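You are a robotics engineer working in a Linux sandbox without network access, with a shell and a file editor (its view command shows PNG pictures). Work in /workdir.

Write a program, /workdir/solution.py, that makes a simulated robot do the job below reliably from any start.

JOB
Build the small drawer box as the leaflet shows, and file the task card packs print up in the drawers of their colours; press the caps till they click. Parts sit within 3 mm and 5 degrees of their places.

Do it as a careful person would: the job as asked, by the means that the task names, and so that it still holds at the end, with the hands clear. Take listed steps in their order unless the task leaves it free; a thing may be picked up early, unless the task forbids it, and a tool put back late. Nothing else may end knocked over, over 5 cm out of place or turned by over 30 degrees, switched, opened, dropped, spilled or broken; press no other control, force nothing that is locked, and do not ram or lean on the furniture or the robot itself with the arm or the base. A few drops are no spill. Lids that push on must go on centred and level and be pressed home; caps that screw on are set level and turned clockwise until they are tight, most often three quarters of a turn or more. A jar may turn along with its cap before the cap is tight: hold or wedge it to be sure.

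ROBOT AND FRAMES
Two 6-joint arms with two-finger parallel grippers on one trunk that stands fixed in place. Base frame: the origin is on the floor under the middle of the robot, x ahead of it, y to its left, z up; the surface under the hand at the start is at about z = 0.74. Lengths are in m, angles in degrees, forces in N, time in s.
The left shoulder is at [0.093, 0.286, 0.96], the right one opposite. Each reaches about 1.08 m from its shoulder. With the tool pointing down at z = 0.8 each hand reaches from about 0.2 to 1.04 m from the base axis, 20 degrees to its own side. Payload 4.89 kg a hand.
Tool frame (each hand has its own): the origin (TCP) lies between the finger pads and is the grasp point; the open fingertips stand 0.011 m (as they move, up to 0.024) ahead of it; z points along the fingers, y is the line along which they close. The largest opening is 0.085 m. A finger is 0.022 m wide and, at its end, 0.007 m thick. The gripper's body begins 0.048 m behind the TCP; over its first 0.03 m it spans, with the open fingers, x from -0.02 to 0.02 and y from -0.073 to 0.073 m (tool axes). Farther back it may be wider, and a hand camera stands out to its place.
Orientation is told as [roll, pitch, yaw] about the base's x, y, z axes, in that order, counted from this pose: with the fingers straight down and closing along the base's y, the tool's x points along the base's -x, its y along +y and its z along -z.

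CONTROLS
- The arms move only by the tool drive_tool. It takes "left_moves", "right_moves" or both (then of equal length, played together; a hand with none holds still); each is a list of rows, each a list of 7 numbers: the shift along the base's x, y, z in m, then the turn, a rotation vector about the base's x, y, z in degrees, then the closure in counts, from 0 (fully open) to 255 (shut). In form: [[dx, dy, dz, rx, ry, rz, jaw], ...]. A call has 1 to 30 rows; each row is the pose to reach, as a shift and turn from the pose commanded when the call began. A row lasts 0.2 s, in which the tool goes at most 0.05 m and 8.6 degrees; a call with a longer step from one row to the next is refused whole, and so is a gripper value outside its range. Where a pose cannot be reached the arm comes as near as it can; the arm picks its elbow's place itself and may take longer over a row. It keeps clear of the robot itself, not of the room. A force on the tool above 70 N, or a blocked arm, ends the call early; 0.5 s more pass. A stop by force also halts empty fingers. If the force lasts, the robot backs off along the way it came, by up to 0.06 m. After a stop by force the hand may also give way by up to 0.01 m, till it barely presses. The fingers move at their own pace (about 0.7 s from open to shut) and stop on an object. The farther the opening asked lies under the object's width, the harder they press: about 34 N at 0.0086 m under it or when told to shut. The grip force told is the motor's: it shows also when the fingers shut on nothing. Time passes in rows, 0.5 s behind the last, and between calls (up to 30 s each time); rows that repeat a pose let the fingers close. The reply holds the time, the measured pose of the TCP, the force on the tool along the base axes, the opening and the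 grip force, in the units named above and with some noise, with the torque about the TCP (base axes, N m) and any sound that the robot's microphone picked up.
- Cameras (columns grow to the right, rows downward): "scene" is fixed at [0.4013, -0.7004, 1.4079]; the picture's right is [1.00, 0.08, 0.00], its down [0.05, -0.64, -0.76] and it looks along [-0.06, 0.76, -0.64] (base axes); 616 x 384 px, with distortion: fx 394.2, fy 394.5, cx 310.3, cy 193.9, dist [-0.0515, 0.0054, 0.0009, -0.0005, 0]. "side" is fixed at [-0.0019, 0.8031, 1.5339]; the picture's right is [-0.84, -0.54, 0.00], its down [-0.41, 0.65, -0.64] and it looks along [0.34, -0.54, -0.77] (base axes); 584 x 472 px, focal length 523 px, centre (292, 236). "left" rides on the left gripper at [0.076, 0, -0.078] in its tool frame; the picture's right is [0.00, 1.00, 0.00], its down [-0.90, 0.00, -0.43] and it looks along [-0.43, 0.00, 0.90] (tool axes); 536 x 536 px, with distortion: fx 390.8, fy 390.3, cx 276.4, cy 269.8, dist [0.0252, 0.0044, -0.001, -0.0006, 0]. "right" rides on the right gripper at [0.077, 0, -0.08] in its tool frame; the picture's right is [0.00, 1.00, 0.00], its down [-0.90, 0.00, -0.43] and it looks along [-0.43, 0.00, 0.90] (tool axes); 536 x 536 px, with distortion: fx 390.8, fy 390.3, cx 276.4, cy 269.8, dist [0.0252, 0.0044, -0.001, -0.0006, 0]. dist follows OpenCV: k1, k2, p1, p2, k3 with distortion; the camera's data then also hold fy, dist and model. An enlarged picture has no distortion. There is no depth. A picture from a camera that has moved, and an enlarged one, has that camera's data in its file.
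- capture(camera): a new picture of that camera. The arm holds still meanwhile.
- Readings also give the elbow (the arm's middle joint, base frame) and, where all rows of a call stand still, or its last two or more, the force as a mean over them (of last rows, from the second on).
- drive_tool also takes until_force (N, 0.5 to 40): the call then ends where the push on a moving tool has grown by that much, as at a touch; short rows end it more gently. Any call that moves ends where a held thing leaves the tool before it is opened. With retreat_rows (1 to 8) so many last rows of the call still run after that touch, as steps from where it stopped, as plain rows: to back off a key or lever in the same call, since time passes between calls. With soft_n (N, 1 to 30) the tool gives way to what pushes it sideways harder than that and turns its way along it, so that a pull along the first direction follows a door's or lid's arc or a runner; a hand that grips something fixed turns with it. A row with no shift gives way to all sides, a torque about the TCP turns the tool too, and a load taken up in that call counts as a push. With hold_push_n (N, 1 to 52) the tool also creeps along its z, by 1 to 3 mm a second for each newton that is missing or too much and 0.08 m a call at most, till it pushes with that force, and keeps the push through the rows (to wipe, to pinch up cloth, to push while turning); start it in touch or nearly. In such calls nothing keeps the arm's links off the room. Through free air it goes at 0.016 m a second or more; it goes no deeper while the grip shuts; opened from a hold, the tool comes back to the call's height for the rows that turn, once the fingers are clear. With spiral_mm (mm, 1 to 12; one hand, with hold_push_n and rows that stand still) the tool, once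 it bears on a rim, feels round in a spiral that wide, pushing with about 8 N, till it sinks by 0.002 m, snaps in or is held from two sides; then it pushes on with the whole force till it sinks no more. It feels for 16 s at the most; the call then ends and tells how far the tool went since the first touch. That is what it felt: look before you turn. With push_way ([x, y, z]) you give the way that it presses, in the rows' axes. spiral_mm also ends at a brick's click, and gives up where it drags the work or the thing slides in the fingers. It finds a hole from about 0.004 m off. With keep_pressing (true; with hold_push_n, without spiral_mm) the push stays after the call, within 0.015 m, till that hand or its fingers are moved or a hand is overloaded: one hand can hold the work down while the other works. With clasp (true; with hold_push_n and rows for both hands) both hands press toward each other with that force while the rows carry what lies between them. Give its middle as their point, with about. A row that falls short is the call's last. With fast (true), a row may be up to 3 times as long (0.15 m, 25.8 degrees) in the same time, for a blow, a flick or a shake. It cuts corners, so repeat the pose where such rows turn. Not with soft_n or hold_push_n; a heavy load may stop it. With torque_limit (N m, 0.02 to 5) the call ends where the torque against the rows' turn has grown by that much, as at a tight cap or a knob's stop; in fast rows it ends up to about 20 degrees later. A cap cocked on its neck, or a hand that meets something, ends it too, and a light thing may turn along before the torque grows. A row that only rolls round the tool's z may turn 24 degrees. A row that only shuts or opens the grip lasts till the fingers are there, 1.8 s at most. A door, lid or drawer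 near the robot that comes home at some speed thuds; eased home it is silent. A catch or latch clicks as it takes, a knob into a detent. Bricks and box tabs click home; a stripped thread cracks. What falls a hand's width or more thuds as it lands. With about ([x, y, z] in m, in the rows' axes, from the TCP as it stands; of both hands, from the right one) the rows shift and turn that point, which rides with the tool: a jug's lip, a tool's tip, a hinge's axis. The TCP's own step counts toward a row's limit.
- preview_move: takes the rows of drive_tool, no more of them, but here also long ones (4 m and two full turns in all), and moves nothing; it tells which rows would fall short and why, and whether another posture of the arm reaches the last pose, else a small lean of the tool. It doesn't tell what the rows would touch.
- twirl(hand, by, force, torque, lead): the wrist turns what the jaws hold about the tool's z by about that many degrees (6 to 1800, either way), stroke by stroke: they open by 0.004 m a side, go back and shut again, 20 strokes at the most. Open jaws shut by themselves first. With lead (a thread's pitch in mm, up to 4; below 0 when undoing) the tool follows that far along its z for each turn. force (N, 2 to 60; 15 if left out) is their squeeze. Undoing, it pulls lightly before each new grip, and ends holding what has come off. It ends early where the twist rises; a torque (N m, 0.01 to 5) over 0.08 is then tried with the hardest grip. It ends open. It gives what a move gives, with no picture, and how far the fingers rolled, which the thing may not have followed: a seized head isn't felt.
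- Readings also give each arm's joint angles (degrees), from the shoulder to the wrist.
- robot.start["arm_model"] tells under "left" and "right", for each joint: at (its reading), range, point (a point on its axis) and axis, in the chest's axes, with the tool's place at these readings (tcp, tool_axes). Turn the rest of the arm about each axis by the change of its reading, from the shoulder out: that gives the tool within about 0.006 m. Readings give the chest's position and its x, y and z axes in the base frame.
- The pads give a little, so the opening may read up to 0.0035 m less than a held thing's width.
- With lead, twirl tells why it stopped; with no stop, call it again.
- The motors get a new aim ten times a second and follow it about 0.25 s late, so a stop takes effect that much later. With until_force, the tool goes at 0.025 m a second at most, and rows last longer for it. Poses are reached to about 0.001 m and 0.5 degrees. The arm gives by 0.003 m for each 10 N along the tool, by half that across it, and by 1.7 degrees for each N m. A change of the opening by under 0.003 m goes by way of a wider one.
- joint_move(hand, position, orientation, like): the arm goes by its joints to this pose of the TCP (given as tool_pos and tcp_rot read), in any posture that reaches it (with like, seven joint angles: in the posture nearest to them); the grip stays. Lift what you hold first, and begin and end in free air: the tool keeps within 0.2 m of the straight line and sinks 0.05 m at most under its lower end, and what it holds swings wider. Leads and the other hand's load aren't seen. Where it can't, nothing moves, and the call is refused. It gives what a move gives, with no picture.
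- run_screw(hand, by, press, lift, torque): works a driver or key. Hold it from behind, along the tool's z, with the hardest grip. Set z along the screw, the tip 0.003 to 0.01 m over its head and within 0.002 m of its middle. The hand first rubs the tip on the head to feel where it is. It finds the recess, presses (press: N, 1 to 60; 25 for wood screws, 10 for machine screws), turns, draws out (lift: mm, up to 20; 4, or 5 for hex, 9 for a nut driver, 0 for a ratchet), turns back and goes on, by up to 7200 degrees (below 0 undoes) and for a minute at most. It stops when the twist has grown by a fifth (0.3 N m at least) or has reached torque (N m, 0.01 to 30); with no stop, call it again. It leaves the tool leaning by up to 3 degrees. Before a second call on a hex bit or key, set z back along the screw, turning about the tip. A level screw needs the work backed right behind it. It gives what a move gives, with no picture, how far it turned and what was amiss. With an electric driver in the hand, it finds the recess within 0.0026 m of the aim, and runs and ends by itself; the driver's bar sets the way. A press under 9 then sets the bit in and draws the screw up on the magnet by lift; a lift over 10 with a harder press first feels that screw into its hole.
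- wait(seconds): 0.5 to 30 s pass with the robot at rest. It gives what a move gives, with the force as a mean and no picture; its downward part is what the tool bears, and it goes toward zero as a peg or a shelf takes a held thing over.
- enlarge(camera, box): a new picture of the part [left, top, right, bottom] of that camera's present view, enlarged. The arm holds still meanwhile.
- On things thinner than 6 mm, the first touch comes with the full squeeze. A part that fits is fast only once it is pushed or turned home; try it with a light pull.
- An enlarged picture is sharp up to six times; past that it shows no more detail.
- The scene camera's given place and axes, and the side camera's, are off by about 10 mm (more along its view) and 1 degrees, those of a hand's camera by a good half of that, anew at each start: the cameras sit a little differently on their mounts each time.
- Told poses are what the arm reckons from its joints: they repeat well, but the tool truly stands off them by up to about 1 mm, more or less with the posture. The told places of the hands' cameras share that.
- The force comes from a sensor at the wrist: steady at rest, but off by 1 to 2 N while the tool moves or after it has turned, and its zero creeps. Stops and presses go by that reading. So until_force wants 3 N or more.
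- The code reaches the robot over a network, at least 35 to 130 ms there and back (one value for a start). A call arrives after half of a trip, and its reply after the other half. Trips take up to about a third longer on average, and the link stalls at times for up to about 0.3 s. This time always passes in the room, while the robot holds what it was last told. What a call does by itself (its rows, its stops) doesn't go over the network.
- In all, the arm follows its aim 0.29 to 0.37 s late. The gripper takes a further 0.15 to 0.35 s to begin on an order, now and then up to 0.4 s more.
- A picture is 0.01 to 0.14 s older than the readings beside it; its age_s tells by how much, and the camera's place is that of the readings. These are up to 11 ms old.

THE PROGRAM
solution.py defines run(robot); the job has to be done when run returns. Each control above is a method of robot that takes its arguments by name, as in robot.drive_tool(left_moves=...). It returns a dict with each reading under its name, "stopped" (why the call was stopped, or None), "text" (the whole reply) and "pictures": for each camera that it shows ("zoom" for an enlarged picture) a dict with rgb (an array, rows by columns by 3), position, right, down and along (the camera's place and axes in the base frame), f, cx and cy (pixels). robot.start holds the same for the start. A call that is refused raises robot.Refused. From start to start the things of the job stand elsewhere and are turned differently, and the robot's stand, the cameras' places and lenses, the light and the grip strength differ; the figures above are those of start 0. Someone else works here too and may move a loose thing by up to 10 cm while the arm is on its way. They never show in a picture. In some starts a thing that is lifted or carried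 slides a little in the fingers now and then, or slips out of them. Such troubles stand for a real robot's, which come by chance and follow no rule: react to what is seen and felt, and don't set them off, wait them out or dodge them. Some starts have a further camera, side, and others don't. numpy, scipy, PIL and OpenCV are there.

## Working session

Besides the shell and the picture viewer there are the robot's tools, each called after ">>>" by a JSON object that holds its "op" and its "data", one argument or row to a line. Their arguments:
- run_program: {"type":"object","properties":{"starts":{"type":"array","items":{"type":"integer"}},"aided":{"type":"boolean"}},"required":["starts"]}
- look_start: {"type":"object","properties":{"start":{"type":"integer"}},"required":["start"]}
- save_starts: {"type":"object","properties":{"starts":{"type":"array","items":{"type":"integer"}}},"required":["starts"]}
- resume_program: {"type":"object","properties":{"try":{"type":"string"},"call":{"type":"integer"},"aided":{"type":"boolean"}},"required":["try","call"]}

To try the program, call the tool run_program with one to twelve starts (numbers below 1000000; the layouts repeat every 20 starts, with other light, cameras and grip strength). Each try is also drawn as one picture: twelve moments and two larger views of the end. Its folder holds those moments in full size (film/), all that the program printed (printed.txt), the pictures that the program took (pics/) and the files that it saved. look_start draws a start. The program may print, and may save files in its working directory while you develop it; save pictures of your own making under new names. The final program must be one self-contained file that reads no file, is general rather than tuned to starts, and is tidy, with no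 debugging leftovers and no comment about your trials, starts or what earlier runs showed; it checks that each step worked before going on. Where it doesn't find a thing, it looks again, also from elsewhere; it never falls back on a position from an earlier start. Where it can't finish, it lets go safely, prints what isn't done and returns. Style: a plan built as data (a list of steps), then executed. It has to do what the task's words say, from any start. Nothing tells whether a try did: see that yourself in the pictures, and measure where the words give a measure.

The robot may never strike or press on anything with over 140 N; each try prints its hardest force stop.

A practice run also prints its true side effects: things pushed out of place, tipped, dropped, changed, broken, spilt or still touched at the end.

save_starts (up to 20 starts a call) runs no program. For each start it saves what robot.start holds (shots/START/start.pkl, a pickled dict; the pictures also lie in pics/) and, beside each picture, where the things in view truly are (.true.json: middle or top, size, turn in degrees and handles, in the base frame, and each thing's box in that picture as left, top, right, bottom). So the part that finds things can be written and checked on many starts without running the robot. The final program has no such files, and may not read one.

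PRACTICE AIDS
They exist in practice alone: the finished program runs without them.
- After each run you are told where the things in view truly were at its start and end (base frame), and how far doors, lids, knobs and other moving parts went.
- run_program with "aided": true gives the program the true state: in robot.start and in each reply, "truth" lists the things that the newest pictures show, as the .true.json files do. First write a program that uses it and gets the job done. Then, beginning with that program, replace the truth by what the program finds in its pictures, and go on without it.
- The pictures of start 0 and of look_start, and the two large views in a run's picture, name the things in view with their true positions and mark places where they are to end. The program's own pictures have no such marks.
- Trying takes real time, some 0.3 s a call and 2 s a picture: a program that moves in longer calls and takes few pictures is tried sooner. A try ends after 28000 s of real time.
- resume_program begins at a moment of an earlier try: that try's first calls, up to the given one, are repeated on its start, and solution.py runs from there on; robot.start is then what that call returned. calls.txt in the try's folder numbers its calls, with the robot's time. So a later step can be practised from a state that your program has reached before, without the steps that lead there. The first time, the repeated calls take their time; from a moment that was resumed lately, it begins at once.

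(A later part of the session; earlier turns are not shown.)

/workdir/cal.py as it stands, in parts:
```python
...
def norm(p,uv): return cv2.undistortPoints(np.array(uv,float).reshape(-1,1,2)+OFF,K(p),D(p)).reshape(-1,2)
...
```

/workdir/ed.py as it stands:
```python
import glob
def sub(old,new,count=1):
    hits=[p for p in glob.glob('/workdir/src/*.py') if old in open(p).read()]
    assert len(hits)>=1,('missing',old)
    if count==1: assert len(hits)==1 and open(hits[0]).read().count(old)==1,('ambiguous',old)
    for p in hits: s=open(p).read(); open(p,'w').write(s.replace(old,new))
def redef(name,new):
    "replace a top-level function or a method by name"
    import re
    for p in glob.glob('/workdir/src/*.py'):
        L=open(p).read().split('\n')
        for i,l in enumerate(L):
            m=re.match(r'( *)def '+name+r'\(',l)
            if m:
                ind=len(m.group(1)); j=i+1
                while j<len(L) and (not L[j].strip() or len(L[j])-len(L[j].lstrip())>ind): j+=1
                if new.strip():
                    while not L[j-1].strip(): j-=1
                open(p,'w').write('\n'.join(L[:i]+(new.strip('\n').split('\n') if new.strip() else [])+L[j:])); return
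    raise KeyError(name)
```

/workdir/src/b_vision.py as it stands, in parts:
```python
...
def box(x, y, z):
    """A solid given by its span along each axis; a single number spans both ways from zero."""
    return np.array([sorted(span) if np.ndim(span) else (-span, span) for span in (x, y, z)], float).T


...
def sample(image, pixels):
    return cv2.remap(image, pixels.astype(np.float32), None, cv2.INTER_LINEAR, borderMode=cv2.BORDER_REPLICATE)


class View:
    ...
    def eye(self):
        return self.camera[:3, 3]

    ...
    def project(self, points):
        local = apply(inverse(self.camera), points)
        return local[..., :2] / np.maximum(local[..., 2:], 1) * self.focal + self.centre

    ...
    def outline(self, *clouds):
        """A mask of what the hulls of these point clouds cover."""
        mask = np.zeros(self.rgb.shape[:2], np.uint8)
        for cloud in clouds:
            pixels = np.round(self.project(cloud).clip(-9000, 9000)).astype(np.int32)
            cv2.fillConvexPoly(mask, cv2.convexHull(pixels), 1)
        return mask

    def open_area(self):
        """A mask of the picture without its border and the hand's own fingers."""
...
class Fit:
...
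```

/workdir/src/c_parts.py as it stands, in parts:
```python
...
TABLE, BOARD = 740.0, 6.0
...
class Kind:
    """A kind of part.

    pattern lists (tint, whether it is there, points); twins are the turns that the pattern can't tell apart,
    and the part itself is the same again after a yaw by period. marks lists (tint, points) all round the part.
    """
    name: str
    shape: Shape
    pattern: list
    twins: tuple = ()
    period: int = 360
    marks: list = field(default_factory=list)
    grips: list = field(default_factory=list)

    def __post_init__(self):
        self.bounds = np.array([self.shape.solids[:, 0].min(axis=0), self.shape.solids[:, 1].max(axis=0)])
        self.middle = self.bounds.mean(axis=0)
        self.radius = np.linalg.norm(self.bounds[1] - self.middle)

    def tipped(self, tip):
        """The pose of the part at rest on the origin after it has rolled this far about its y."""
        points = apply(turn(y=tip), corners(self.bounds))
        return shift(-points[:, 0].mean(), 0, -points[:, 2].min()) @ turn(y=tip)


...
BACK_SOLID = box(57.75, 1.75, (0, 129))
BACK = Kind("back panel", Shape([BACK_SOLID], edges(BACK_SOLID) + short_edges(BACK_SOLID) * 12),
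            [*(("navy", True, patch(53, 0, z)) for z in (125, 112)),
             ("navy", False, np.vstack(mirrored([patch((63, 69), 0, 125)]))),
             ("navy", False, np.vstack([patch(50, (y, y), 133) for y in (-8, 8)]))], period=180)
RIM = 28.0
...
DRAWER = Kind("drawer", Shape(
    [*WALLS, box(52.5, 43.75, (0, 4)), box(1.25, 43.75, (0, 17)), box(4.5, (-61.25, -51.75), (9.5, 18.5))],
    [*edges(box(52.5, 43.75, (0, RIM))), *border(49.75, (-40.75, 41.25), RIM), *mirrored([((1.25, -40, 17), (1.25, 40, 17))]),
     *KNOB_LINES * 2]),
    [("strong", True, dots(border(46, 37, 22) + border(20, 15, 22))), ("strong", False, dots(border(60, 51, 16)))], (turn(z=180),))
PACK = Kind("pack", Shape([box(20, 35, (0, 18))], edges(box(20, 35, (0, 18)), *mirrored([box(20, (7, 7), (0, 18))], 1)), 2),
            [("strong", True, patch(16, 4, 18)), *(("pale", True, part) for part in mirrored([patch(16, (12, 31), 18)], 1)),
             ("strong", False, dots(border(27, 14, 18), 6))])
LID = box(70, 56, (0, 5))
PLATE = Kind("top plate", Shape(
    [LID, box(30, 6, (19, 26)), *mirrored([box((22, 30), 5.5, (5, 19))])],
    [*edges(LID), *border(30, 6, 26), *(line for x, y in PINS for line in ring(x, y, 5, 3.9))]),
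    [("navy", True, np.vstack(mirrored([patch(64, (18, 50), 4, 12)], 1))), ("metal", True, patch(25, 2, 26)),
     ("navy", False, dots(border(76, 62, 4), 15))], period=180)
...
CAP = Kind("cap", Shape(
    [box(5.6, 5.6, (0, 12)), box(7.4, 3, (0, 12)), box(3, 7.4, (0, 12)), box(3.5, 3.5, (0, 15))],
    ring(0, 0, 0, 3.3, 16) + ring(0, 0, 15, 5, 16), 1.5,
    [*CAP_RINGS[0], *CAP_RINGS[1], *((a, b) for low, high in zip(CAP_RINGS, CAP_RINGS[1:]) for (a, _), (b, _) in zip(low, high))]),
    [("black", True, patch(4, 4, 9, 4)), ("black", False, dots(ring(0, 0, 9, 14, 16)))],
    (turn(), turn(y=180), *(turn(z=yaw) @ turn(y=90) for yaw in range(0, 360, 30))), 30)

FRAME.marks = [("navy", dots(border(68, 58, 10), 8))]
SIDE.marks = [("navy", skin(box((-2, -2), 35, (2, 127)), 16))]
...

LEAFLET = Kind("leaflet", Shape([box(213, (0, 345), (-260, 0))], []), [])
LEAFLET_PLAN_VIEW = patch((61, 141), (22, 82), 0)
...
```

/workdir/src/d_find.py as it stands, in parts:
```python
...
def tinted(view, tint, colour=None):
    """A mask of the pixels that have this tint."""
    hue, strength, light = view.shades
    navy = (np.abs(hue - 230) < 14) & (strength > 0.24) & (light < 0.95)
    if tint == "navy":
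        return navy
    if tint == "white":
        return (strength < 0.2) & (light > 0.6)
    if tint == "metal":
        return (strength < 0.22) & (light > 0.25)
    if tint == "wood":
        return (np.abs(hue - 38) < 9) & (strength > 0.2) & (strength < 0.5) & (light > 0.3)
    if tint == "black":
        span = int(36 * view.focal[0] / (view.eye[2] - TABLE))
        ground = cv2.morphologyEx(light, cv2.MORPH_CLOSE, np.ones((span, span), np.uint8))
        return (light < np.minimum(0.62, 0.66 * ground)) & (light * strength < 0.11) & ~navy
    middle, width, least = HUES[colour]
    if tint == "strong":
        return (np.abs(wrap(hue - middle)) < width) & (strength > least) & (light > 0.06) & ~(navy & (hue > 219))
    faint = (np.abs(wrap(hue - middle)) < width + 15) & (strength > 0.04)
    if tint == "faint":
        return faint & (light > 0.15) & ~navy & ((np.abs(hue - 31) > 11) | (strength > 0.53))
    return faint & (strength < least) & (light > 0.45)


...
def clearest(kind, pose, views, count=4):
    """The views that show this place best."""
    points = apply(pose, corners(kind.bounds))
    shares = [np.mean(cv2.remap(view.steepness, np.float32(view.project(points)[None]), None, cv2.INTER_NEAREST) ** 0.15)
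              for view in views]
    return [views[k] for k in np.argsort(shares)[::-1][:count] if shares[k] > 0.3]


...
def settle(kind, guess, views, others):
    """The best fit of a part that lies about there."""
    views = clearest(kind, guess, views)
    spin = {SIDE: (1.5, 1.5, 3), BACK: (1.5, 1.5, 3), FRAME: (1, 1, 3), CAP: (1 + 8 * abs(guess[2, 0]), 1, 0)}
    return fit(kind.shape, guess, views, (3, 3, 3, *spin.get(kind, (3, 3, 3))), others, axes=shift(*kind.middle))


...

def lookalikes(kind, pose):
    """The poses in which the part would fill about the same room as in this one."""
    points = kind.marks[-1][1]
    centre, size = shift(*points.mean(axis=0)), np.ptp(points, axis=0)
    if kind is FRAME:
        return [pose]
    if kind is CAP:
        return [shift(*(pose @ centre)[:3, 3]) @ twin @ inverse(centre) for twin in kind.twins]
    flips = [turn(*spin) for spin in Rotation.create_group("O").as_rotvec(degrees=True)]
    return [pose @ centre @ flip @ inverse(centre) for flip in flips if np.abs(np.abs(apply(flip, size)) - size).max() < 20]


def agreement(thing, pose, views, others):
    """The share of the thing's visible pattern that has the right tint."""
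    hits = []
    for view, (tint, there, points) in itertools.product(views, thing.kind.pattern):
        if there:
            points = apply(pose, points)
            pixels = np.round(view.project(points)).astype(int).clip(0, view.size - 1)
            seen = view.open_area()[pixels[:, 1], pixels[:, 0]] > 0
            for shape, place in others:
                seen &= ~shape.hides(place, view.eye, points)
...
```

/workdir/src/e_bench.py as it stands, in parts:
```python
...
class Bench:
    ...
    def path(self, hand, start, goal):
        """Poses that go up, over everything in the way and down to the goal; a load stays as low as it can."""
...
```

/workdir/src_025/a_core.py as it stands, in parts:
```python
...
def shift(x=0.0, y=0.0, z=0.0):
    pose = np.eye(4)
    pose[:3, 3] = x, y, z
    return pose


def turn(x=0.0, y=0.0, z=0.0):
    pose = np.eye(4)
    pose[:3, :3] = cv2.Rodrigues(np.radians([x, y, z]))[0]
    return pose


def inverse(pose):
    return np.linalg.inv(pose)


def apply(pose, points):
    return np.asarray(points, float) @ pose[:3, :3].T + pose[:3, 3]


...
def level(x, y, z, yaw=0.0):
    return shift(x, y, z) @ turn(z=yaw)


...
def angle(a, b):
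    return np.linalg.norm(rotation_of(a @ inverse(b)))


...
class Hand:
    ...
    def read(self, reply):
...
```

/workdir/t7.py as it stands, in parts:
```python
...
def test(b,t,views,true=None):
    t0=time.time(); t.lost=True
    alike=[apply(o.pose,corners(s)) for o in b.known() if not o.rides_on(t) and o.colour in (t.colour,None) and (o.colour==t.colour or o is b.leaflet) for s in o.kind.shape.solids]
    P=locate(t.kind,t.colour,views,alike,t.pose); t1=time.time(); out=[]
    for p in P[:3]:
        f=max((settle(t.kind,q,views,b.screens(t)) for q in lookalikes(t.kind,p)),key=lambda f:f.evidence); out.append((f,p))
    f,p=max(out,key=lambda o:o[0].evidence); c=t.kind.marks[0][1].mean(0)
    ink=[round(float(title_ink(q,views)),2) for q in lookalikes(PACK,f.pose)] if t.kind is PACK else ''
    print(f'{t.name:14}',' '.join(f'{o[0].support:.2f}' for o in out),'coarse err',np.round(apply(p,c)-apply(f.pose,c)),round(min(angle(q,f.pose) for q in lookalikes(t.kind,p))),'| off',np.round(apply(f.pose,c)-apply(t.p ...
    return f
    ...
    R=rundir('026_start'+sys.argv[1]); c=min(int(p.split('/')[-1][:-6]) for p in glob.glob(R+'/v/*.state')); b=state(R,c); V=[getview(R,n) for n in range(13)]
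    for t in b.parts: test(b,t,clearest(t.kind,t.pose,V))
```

View /workdir/v/a.jpg

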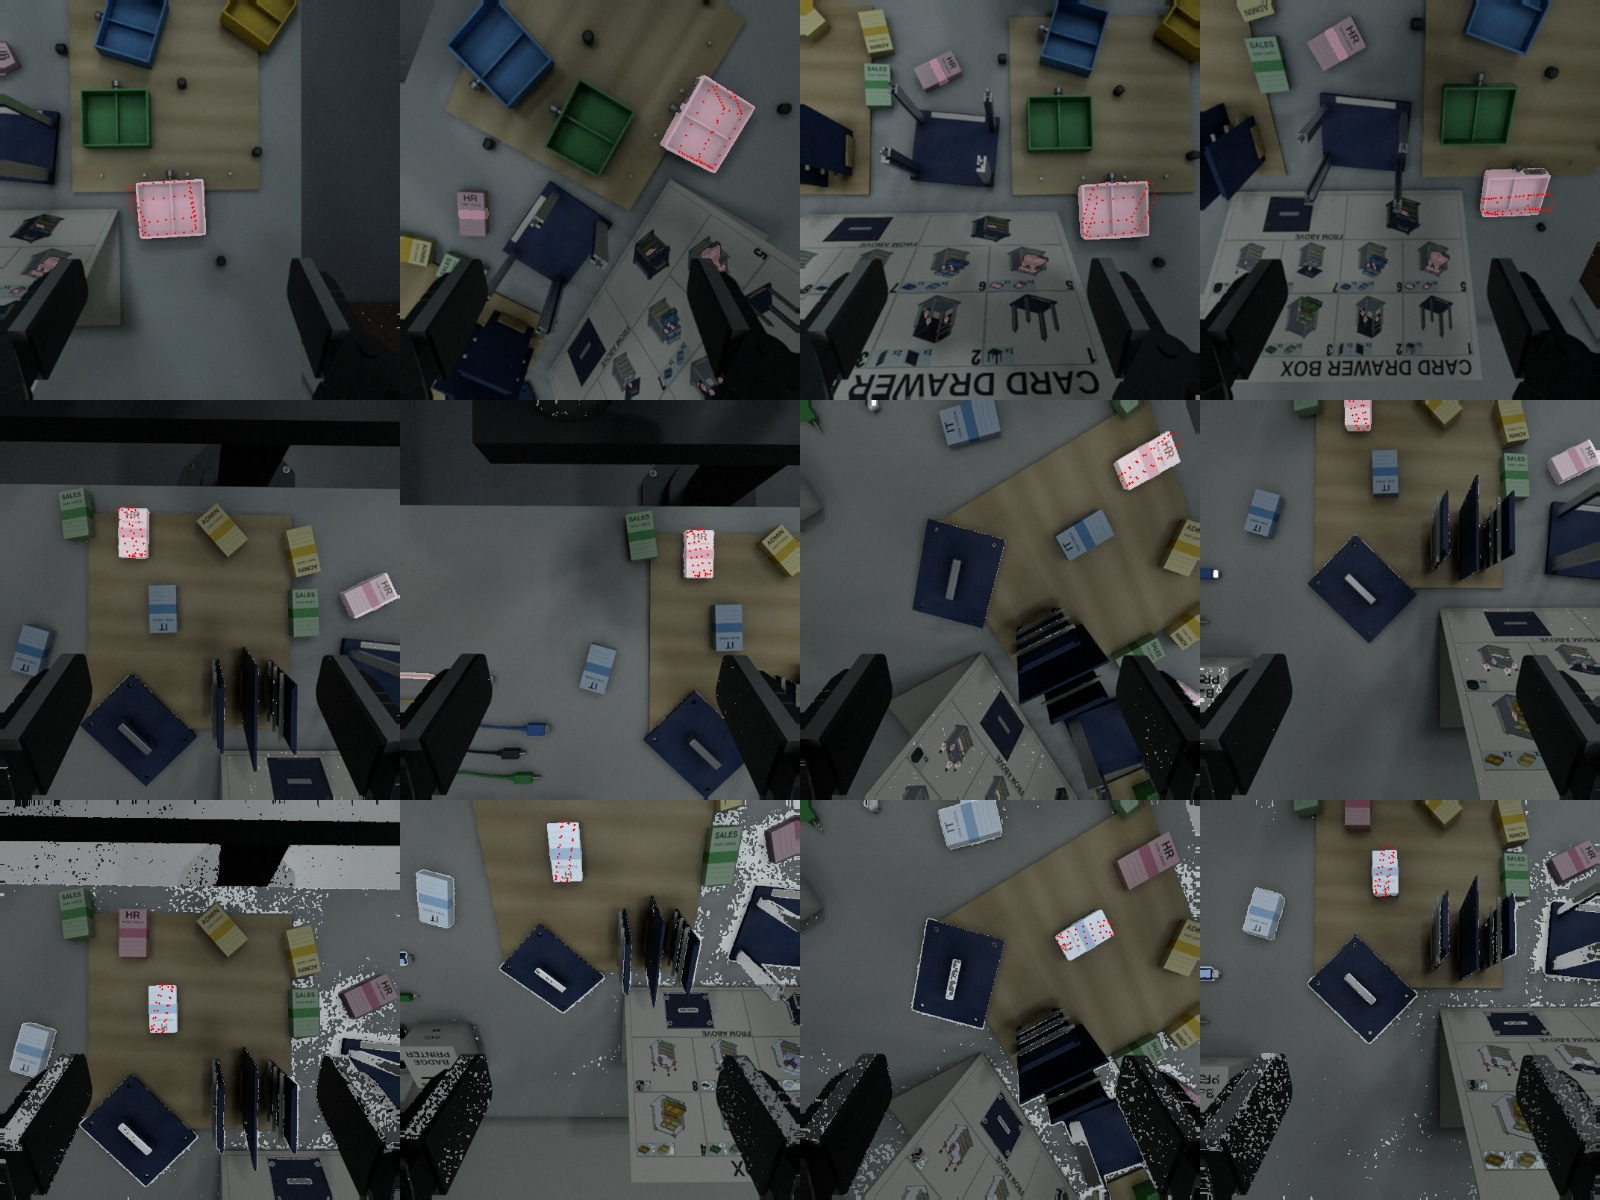

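```bash
cd /workdir; cat > /tmp/e.py <<'E'
import sys; sys.path.insert(0,'/workdir')
from ed import *
import re
p='/workdir/src/c_parts.py'; s=open(p).read()
a=s.index('FRAME.marks ='); b=s.index('LEAFLET = Kind(')
s=s[:a]+'''SIDE.blocks = [("navy", box((-5.25, 1.75), 38, (0, 129)))]
BACK.blocks = [("navy", BACK_SOLID)]
DRAWER.blocks = [("strong", box(52.5, 43.75, (0, RIM)))]
PACK.blocks = [("faint", PACK.bounds), ("strong", box(20, 7, (0, 18)))]
PLATE.blocks = [("navy", LID)]
CAP.blocks = [("black", box(7, 7, (0, 15)))]

'''+s[b:]
s=s.replace('marks lists (tint, points) all round the part.','blocks lists (tint, solid) as seen from any side.').replace('    marks: list','    blocks: list')
open(p,'w').write(s)
redef('locate','''
def facets(solid, spacing):
    """Middles of small patches all over a solid's faces, and their areas as vectors."""
    counts = np.ceil((solid[1] - solid[0]) / spacing).astype(int)
    sizes = (solid[1] - solid[0]) / counts
    spans = [low + size * (np.arange(count) + 0.5) for low, size, count in zip(solid[0], sizes, counts)]
    return np.array([(point, np.eye(3)[axis] * sizes.prod() / sizes[axis]) for axis in range(3)
                     for point in itertools.product(*spans[:axis], solid[:, axis], *spans[axis + 1:])]).swapaxes(0, 1)


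def locate(kind, colour, views, alike, last):
    """Poses near the last known one in which a fallen part would cover its colours in all views, the best first.

    alike are point clouds of known things that account for these colours too.
    """
    def stains(view, tint):
        mask = np.where(tinted(view, tint, colour), 1 - 0.9 * view.outline(*alike), -0.7) * view.open_area()
        return cv2.GaussianBlur(np.float32(mask), (0, 0), 0.4 * spacing * view.focal[0] / (view.eye[2] - TABLE))

    def likeness(middles, spins):
        total, axes = 0, np.float32(spins.as_matrix()).swapaxes(1, 2)
        for (points, areas), images in blocks:
            points, areas = (points - centre) @ axes + middles[:, None], areas @ axes
            for view, image in zip(views, images):
                rays = middles - view.eye
                sizes = np.abs(areas @ rays[..., None])[..., 0] / np.linalg.norm(rays, axis=1)[:, None] ** 3
                total += np.sum(sizes * np.where(points[..., 2] > TABLE - 3, sample(image, view.project(points)), -1), axis=1)
        return total

    chance, centre, spacing = np.random.default_rng(0), kind.blocks[0][1].mean(axis=0), 3 + kind.radius / 6
    blocks = [(facets(solid, spacing), [stains(view, tint) for view in views]) for tint, solid in kind.blocks]
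    seeds = chance.uniform([-170, -170, 0], [170, 170, 175], (300, 300, 3)) + [*last[:2, 3], TABLE]
    shares = sum(sample(image, view.project(seeds)) for view, image in zip(views, blocks[-1][1]))
    seeds = seeds.reshape(-1, 3)[np.argsort(-shares.ravel())[:int(5 * kind.radius)]]
    middles, spins = chance.choice(seeds, 4000), Rotation.from_quat(chance.normal(size=(4000, 4)))
    best = np.argsort(-likeness(middles, spins))[:24]
    for size in np.geomspace(0.3, 0.02, 18):
        changes, parents = size * chance.normal(size=(24 * 24, 6)), np.repeat(best, 24)
        changes[::24] = 0
        middles, spins = middles[parents] + changes[:, :3] * kind.radius / 2, Rotation.from_rotvec(changes[:, 3:]) * spins[parents]
        scores = likeness(middles, spins)
        best = scores.reshape(24, 24).argmax(axis=1) + 24 * np.arange(24)
    poses = []
    for index in best[np.argsort(-scores[best])]:
        pose = shift(*middles[index]) @ turn(*spins[index].as_rotvec(degrees=True)) @ shift(*-centre)
        if all(np.linalg.norm(apply(pose, centre) - apply(other, centre)) > 8
               or kind is not CAP and min(angle(pose, like) for like in lookalikes(kind, other)) > 8 for other in poses):
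            poses.append(pose)
    return poses[:3]
''')
redef('lookalikes','''
def lookalikes(kind, pose):
    """The poses in which the part would fill about the same room as in this one."""
    low, high = kind.blocks[0][1]
    centre, size = shift(*(low + high) / 2), high - low
    if kind is CAP:
        return [shift(*(pose @ centre)[:3, 3]) @ twin @ inverse(centre) for twin in kind.twins]
    flips = [turn(*spin) for spin in Rotation.create_group("O").as_rotvec(degrees=True)]
    return [pose @ centre @ flip @ inverse(centre) for flip in flips if np.abs(np.abs(apply(flip, size)) - size).max() < 20]


def sweep(kind, guess, views, others):
    """The best fit of a part that may have been pushed by a few cm."""
    best, steps = Fit(guess), range(-24, 25, 12)
    for x, y, yaw in sorted(itertools.product(steps, steps, (-8, 0, 8)), key=lambda way: np.linalg.norm(way)):
        best = max(best, settle(kind, guess @ level(x, y, 0, yaw), clearest(kind, guess, views, 1), others),
                   key=lambda found: found.support)
        if best.support > 0.7:
            break
    return settle(kind, best.pose, views, others)
''')
sub('return faint & (light > 0.15) & ~navy','return faint & (strength > 0.08) & (light > 0.15) & ~navy')
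E
python3 /tmp/e.py; sed -i 's/t.kind.marks\[0\]\[1\]/t.kind.blocks[0][1]/; s/for t in b.parts: test/for t in b.parts[:1]+b.parts[2:]: test/; s/test(b,b.frame,\(.*\))$/t0=time.time(); f=sweep(FRAME,b.frame.pose,\1,b.screens(b.frame)); print(f.support,vec(f.pose),time.time()-t0)/' t7.py; python3 t7.py 13
```

```text
blue pack      0.99 0.99 0.98 coarse err [-1. -0.  4.] 6 | off [ -7.  31. -22.] 179 0.8s 3.0s [0.16, 0.02, 0.07, 0.07]
side panel     0.82 0.32 coarse err [0. 3. 0.] 2 | off [ -1.  13. -31.] 180 0.5s 3.8s 
0.705906148867314 [506.41 126.9  739.93  -0.25  -0.26 -99.94] 7.735727071762085
top plate      0.95 0.95 0.51 coarse err [-0. -0.  1.] 2 | off [-0.  0.  0.] 0 0.8s 5.0s 
back panel     0.61 0.71 0.72 coarse err [2. 3. 3.] 3 | off [-1. -0.  2.] 0 0.8s 9.1s 
side panel     0.15 0.24 0.22 coarse err [ 2.  3. -0.] 8 | off [  43. -100.  -36.] 99 0.5s 7.3s 
side panel     0.41 0.40 0.35 coarse err [-3.  2. -2.] 4 | off [-15.  -8.  76.] 29 0.5s 6.7s 
green drawer   0.81 0.81 0.81 coarse err [1. 1. 8.] 9 | off [-0.  0.  0.] 180 0.8s 9.2s 
yellow drawer  0.71 0.72 0.75 coarse err [-1. -3.  8.] 4 | off [ 6. -3. 15.] 157 0.3s 2.9s 
pink drawer    0.87 0.87 0.61 coarse err [ 1. -1.  5.] 4 | off [-0.  0. -0.] 180 0.6s 9.5s 
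blue drawer    0.89 0.88 0.79 coarse err [ 0. -0.  4.] 4 | off [-0. -0.  0.] 180 0.7s 8.2s 
green pack     0.95 0.95 0.95 coarse err [0. 0. 2.] 6 | off [-1. -1.  1.] 179 0.9s 3.7s [0.02, 0.15, 0.07, 0.07]
green pack     0.90 0.91 0.60 coarse err [-1. -1. -1.] 8 | off [-0.  0.  0.] 1 0.8s 2.7s [0.07, 0.07, 0.02, 0.17]
yellow pack    0.78 0.79 coarse err [-1.  0.  2.] 18 | off [0. 0. 1.] 180 1.0s 3.0s [0.07, 0.07, 0.17, 0.02]
yellow pack    0.81 0.80 0.80 coarse err [ 0. -1.  5.] 1 | off [ 0. -0.  1.] 180 0.9s 3.1s [0.07, 0.07, 0.19, 0.02]
pink pack      0.79 0.79 coarse err [1. 0. 3.] 7 | off [0. 1. 5.] 2 0.9s 3.2s [0.07, 0.07, 0.02, 0.2]
pink pack      0.84 0.83 0.83 coarse err [ 0. -0.  6.] 15 | off [ 0. -0.  0.] 0 0.9s 3.7s [0.07, 0.07, 0.01, 0.24]
blue pack      0.92 0.92 0.91 coarse err [0. 0. 5.] 23 | off [-0.  0.  0.] 180 0.8s 4.2s [0.07, 0.07, 0.16, 0.03]
blue pack      0.92 0.92 0.92 coarse err [0. 1. 3.] 9 | off [-0. -0.  0.] 180 1.0s 4.6s [0.16, 0.02, 0.07, 0.07]
cap            0.91 coarse err [ 0.  0. -2.] 0 | off [ 0. -0.  0.] 6 0.3s 2.7s 
cap            0.90 coarse err [ 0.  1. -2.] 0 | off [-0. -0.  0.] 14 0.3s 1.8s 
cap            0.85 coarse err [ 0. -1. -0.] 0 | off [ 0.  0. -0.] 128 0.3s 2.6s 
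cap            0.85 coarse err [1. 1. 3.] 2 | off [-0.  1. -2.] 179 0.3s 2.6s 
```

```bash
cd /workdir && ls && wc src/*.py && cat build.sh ed.py && cat src/a_core.py
```

```text
__pycache__
build.sh
cal.py
cal2.py
dev.py
devtail.py
dims.py
e1.py
e2.py
ed.py
extra.py
fails.sh
fing.py
grid.py
lg.sh
m2.py
m3.py
m4.py
m5.py
m6.py
meas1.py
mkstate.py
mock.py
mont.py
off.py
pics
runs
sf.py
shots
solution.py
src
src_023
src_025
st
start0
t1.py
t2.py
t3.py
t4.py
t5.py
t6.py
t7.py
t8.py
tab.py
tr.py
v
x0.py
  252  1285 10530 src/a_core.py
  299  1794 14898 src/b_vision.py
  163  1202  8424 src/c_parts.py
  218  1494 11778 src/d_find.py
  374  2212 19258 src/e_bench.py
  483  2512 21383 src/f_job.py
 1789 10499 86271 total
#!/bin/bash
# usage: build.sh final | build.sh dev "skip1,skip2"
cd /workdir; cat src/*.py > solution.py
if [ "$1" != final ]; then cat devtail.py >> solution.py; echo "SKIP=[w for w in '$2'.split(',') if w]" >> solution.py; [ -f extra.py ] && cat extra.py >> solution.py; fi
python3 -m py_compile solution.py && wc -l solution.py
import glob
def sub(old,new,count=1):
    hits=[p for p in glob.glob('/workdir/src/*.py') if old in open(p).read()]
    assert len(hits)>=1,('missing',old)
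    if count==1: assert len(hits)==1 and open(hits[0]).read().count(old)==1,('ambiguous',old)
    for p in hits: s=open(p).read(); open(p,'w').write(s.replace(old,new))
def redef(name,new):
    "replace a top-level function or a method by name"
    import re
    for p in glob.glob('/workdir/src/*.py'):
        L=open(p).read().split('\n')
        for i,l in enumerate(L):
            m=re.match(r'( *)def '+name+r'\(',l)
            if m:
                ind=len(m.group(1)); j=i+1
                while j<len(L) and (not L[j].strip() or len(L[j])-len(L[j].lstrip())>ind): j+=1
                if new.strip():
                    while not L[j-1].strip(): j-=1
                open(p,'w').write('\n'.join(L[:i]+(new.strip('\n').split('\n') if new.strip() else [])+L[j:])); return
    raise KeyError(name)
"""Builds the card drawer box and files the task card packs in it.

Lengths are in mm and angles in degrees; poses are 4 x 4 matrices in the base frame.
"""
import itertools
from collections import Counter
from dataclasses import dataclass, field
from functools import cached_property, lru_cache

import cv2
import numpy as np
from scipy.optimize import least_squares
from scipy.spatial.transform import Rotation

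# ---------------------------------------------------------------- poses


def shift(x=0.0, y=0.0, z=0.0):
    pose = np.eye(4)
    pose[:3, 3] = x, y, z
    return pose


def turn(x=0.0, y=0.0, z=0.0):
    pose = np.eye(4)
    pose[:3, :3] = cv2.Rodrigues(np.radians([x, y, z]))[0]
    return pose


def inverse(pose):
    return np.linalg.inv(pose)


def apply(pose, points):
    return np.asarray(points, float) @ pose[:3, :3].T + pose[:3, 3]


def unit(vectors):
    return vectors / np.maximum(np.linalg.norm(vectors, axis=-1, keepdims=True), 1e-9)


def wrap(angle, period=360.0):
    return (angle + period / 2) % period - period / 2


def rotation_of(pose):
    return Rotation.from_matrix(pose[:3, :3]).as_rotvec(degrees=True)


def yaw_of(pose):
    return np.degrees(np.arctan2(pose[1, 0] - pose[0, 1], pose[0, 0] + pose[1, 1]))


def tilt_of(pose):
    return np.degrees(np.arccos(np.clip(pose[2, 2], -1, 1)))


def level(x, y, z, yaw=0.0):
    return shift(x, y, z) @ turn(z=yaw)


def raised(pose, height):
    return shift(z=height) @ pose


def distance(a, b):
    return np.linalg.norm(a[:3, 3] - b[:3, 3])


def angle(a, b):
    return np.linalg.norm(rotation_of(a @ inverse(b)))


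def between(a, b, step, swing):
    """Poses on the straight way from a to b, at most step and swing apart."""
    move, spin = b[:3, 3] - a[:3, 3], rotation_of(inverse(a) @ b)
    count = int(max(np.linalg.norm(move) / step, np.linalg.norm(spin) / swing)) + 1
    return [shift(*move * k / count) @ a @ turn(*spin * k / count) for k in range(1, count + 1)]


# ---------------------------------------------------------------- hands

DOWN = turn(y=180)
FULL_GAP = 85.3
CAMERA_LEAN = 25.5
CAMERA_MOUNT = shift(77, 0, -80) @ turn(y=-CAMERA_LEAN) @ turn(z=90)


class Setback(Exception):
    """A step did not work out; it may be tried again."""


def tool_pose(x, y, z, yaw=0.0, lean=0.0):
    """The tool pointing down; a positive lean takes the wrist away from the camera's side."""
    return shift(x, y, z) @ turn(z=yaw) @ turn(y=lean) @ DOWN


def fingertip(gap):
    """How far the fingertips stand ahead of the tool's origin at this opening."""
    return np.sqrt(57.5 ** 2 - (gap / 2 - 5.7) ** 2) - 33.1


def skin(solid, spacing):
    """Points all over a solid's faces."""
    spans = [np.linspace(a, b, int(np.ceil((b - a) / spacing)) + 1) for a, b in solid.T]
    points = np.array(list(itertools.product(*spans)))
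    return points[((points == solid[0]) | (points == solid[1])).any(axis=1)]


@lru_cache(maxsize=None)
def gripper_points(gap):
    """Points on the fingers, the gripper's body and the camera, in the tool's frame."""
    y, z = gap / 2, fingertip(gap)
    finger = np.vstack([skin(box(11, (y, y + 7.5), (z, z - 38)), 6), skin(box(8, (y, y + 15), (z - 20, z - 45)), 9),
                        skin(box(14, (y, y + 30), (z - 45, z - 62)), 12), skin(box(20, (0, 64 + gap / 9), (z - 64, -90)), 14)])
    body = [box(45, 45, (-85, -200)), box((-52, 0), 20, (-65, -105)), box((60, 105), 22, (-70, -115))]
    return np.vstack([finger, finger * [1, -1, 1], *(skin(solid, 18) for solid in body)])


class Hand:
    """One arm with its gripper and camera."""

    def __init__(self, robot, name):
        self.robot, self.name = robot, name
        self.side = 1 if name == "left" else -1
        self.base = np.array([60.0, 420.0 * self.side])
        self.rest = tool_pose(290, 850 * self.side, 1080, 40 * self.side)
        self.mount = CAMERA_MOUNT
        self.white = np.ones(3)
        self.lens = robot.start["pictures"][name]
        self.jaw, self.load, self.source, self.clicks = 0, None, None, 0
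        self.read(robot.start)

    def read(self, reply):
        self.pose = shift(*np.multiply(reply[self.name + "_tool_pos"], 1000))
        spin = Rotation.from_euler("xyz", reply[self.name + "_tcp_rot"], degrees=True)
        self.pose[:3, :3] = spin.as_matrix() @ DOWN[:3, :3]
        self.gap = reply[self.name + "_finger_gap"] * 1000
        self.force = np.array(reply[self.name + "_wrist_force"])
        self.stopped, self.text = reply["stopped"], reply["text"]
        heard = str(reply.get("heard"))
        self.clicks += heard.count("snap") - heard.count("pop")

    def rows(self, poses):
        rows, spin = [], np.zeros(3)
        for pose in poses:
            short = rotation_of(pose @ inverse(self.pose))
            spin = min(short, short - 360 * unit(short), key=lambda way: np.linalg.norm(way - spin))
            rows.append([*(pose[:3, 3] - self.pose[:3, 3]) / 1000, *spin, self.jaw])
        return {self.name + "_moves": np.round(rows, 6).tolist()}

    def drive(self, poses, **options):
        """Plays one row for each pose, till they are done or the robot stops."""
        poses = list(poses)
        while poses:
            count = next((k for k, pose in enumerate(poses[:30]) if angle(pose, self.pose) > 170), 30)
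            lead_in = between(self.pose, poses[0], 49.5, 8.5)[:-1]
            if lead_in:
                poses = lead_in + poses
                continue
            self.read(self.robot.drive_tool(**self.rows(poses[:count]), **options))
            last, poses = poses[:count][-1], poses[count:]
            if f"{self.name} hand out of reach" in self.text and (distance(last, self.pose) > 8 or angle(last, self.pose) > 3):
                raise Setback(f"the {self.name} hand fell short")
            if self.stopped and "left the tool" in self.stopped:
                raise Setback(f"something slipped out of the {self.name} hand")
            if self.stopped and not options:
                raise Setback(f"the {self.name} hand was {self.stopped}")
            if self.stopped:
                return

    def move(self, pose, step=45.0, rest=2, **options):
        self.drive(between(self.pose, pose, step, 8) + [pose] * rest, **options)

    def set_gap(self, gap):
        """Sets the opening that the next rows ask for."""
        self.jaw = round(float(np.interp(gap, [0, 18.4, 42.3, 65.2, FULL_GAP], [255, 200, 130, 60, 0])))

    def grip(self, gap):
        self.set_gap(gap)
        self.drive([self.pose])

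    def rise(self, height):
        """Goes straight up and then opens fully."""
        self.move(raised(self.pose, height), step=25, rest=0)
        self.grip(FULL_GAP)

    def joints(self, pose):
        """Points along the wrist and the near end of the forearm."""
        heading = np.radians(self.heading(pose))
        across, wrist = np.array([-np.sin(heading), np.cos(heading), 0]), apply(pose, [0, 0, -240])
        knuckle = wrist - 100 * unit(np.cross(pose[:3, 2], across))
        return np.array([wrist, knuckle, *(knuckle + across * self.side * out for out in (65, 130))])

    def body(self, pose, gap):
        """Points on the gripper and the wrist with the tool in this pose."""
        housings = self.joints(pose)[:, None] + 65 * unit(skin(box(1, 1, 1), 1))
        return np.vstack([apply(pose, gripper_points(round(gap))), *housings])

    def heading(self, pose):
        """The tool's yaw at which the wrist joint is in the middle of its range."""
        x, y = apply(pose, [0, 0, -240])[:2] - self.base
        return np.degrees(np.arctan2(y, x) + self.side * np.arcsin(min(1.0, 133 / np.hypot(x, y))))

    def wrist(self, pose):
        return wrap(yaw_of(pose @ DOWN) - self.heading(pose))

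    def reaches(self, pose):
        wrist = apply(pose, [0, 0, -240])
        return (np.interp(wrist[2], [1010, 1190], [285, 210]) < np.linalg.norm(wrist[:2] - self.base)
                and np.linalg.norm(wrist[:2] - [130, -410 * self.side]) > 240
                and np.linalg.norm(wrist - [*self.base, 960]) < 855 and abs(self.wrist(pose)) < 168)

    def swing(self, a, b):
        """Poses from a to b that turn the way the wrist allows and keep off the arm's own base.

        A held thing turns about its own middle.
        """
        pivot = shift(*apply(self.load.offset, self.load.kind.middle)) if self.load else np.eye(4)
        yaws = [self.heading(pose) + self.wrist(pose) for pose in (a, b)]
        leans = [rotation_of(turn(z=-yaw) @ pose @ DOWN) for yaw, pose in zip(yaws, (a, b))]
        start, end = (a @ pivot)[:3, 3], (b @ pivot)[:3, 3]
        nearest = min(290, *(np.linalg.norm(apply(pose, [0, 0, -240])[:2] - self.base) for pose in (a, b)))
        count = int(max(distance(a, b) / 42, (abs(yaws[1] - yaws[0]) + np.linalg.norm(leans[1] - leans[0])) / 8.3)) + 1
        poses = [a]
        for share in np.arange(1, count + 1) / count:
            yaw, lean = yaws[0] + share * (yaws[1] - yaws[0]), leans[0] + share * (leans[1] - leans[0])
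            pose = level(*start + share * (end - start), yaw) @ turn(*lean) @ DOWN @ inverse(pivot)
            out = apply(pose, [0, 0, -240])[:2] - self.base
            poses += between(poses[-1], shift(*out * max(0, nearest / np.linalg.norm(out) - 1)) @ pose, 49, 8.4)
        return poses[1:]

    def follows(self, poses):
        """Whether the arm can go through these poses from where it is."""
        try:
            return "fall short" not in self.robot.preview_move(**self.rows(poses[::-(len(poses) // 30 + 1)][::-1]))["text"]
        except self.robot.Refused:
            return True

    def look(self, points=None):
        """A picture from where the hand is, enlarged round these points if there are any."""
        if points is not None:
            local = apply(inverse(self.pose @ self.mount), points)
            pixels = local[:, :2] / np.maximum(local[:, 2:], 1) * self.lens["f"] + [self.lens["cx"], self.lens["cy"]]
            size = len(self.lens["rgb"])
            low, high = pixels.min(axis=0).clip(0, size), pixels.max(axis=0).clip(0, size)
            width = int(max(*(high - low), size / 5))
            if width < 0.85 * size:
                left, top = ((low + high - width) / 2).clip(0, size - width).astype(int).tolist()
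                reply = self.robot.enlarge(camera=self.name, box=[left, top, left + width, top + width])
                return View(self, reply["pictures"]["zoom"])
        return View(self, self.robot.capture(camera=self.name)["pictures"][self.name])
```

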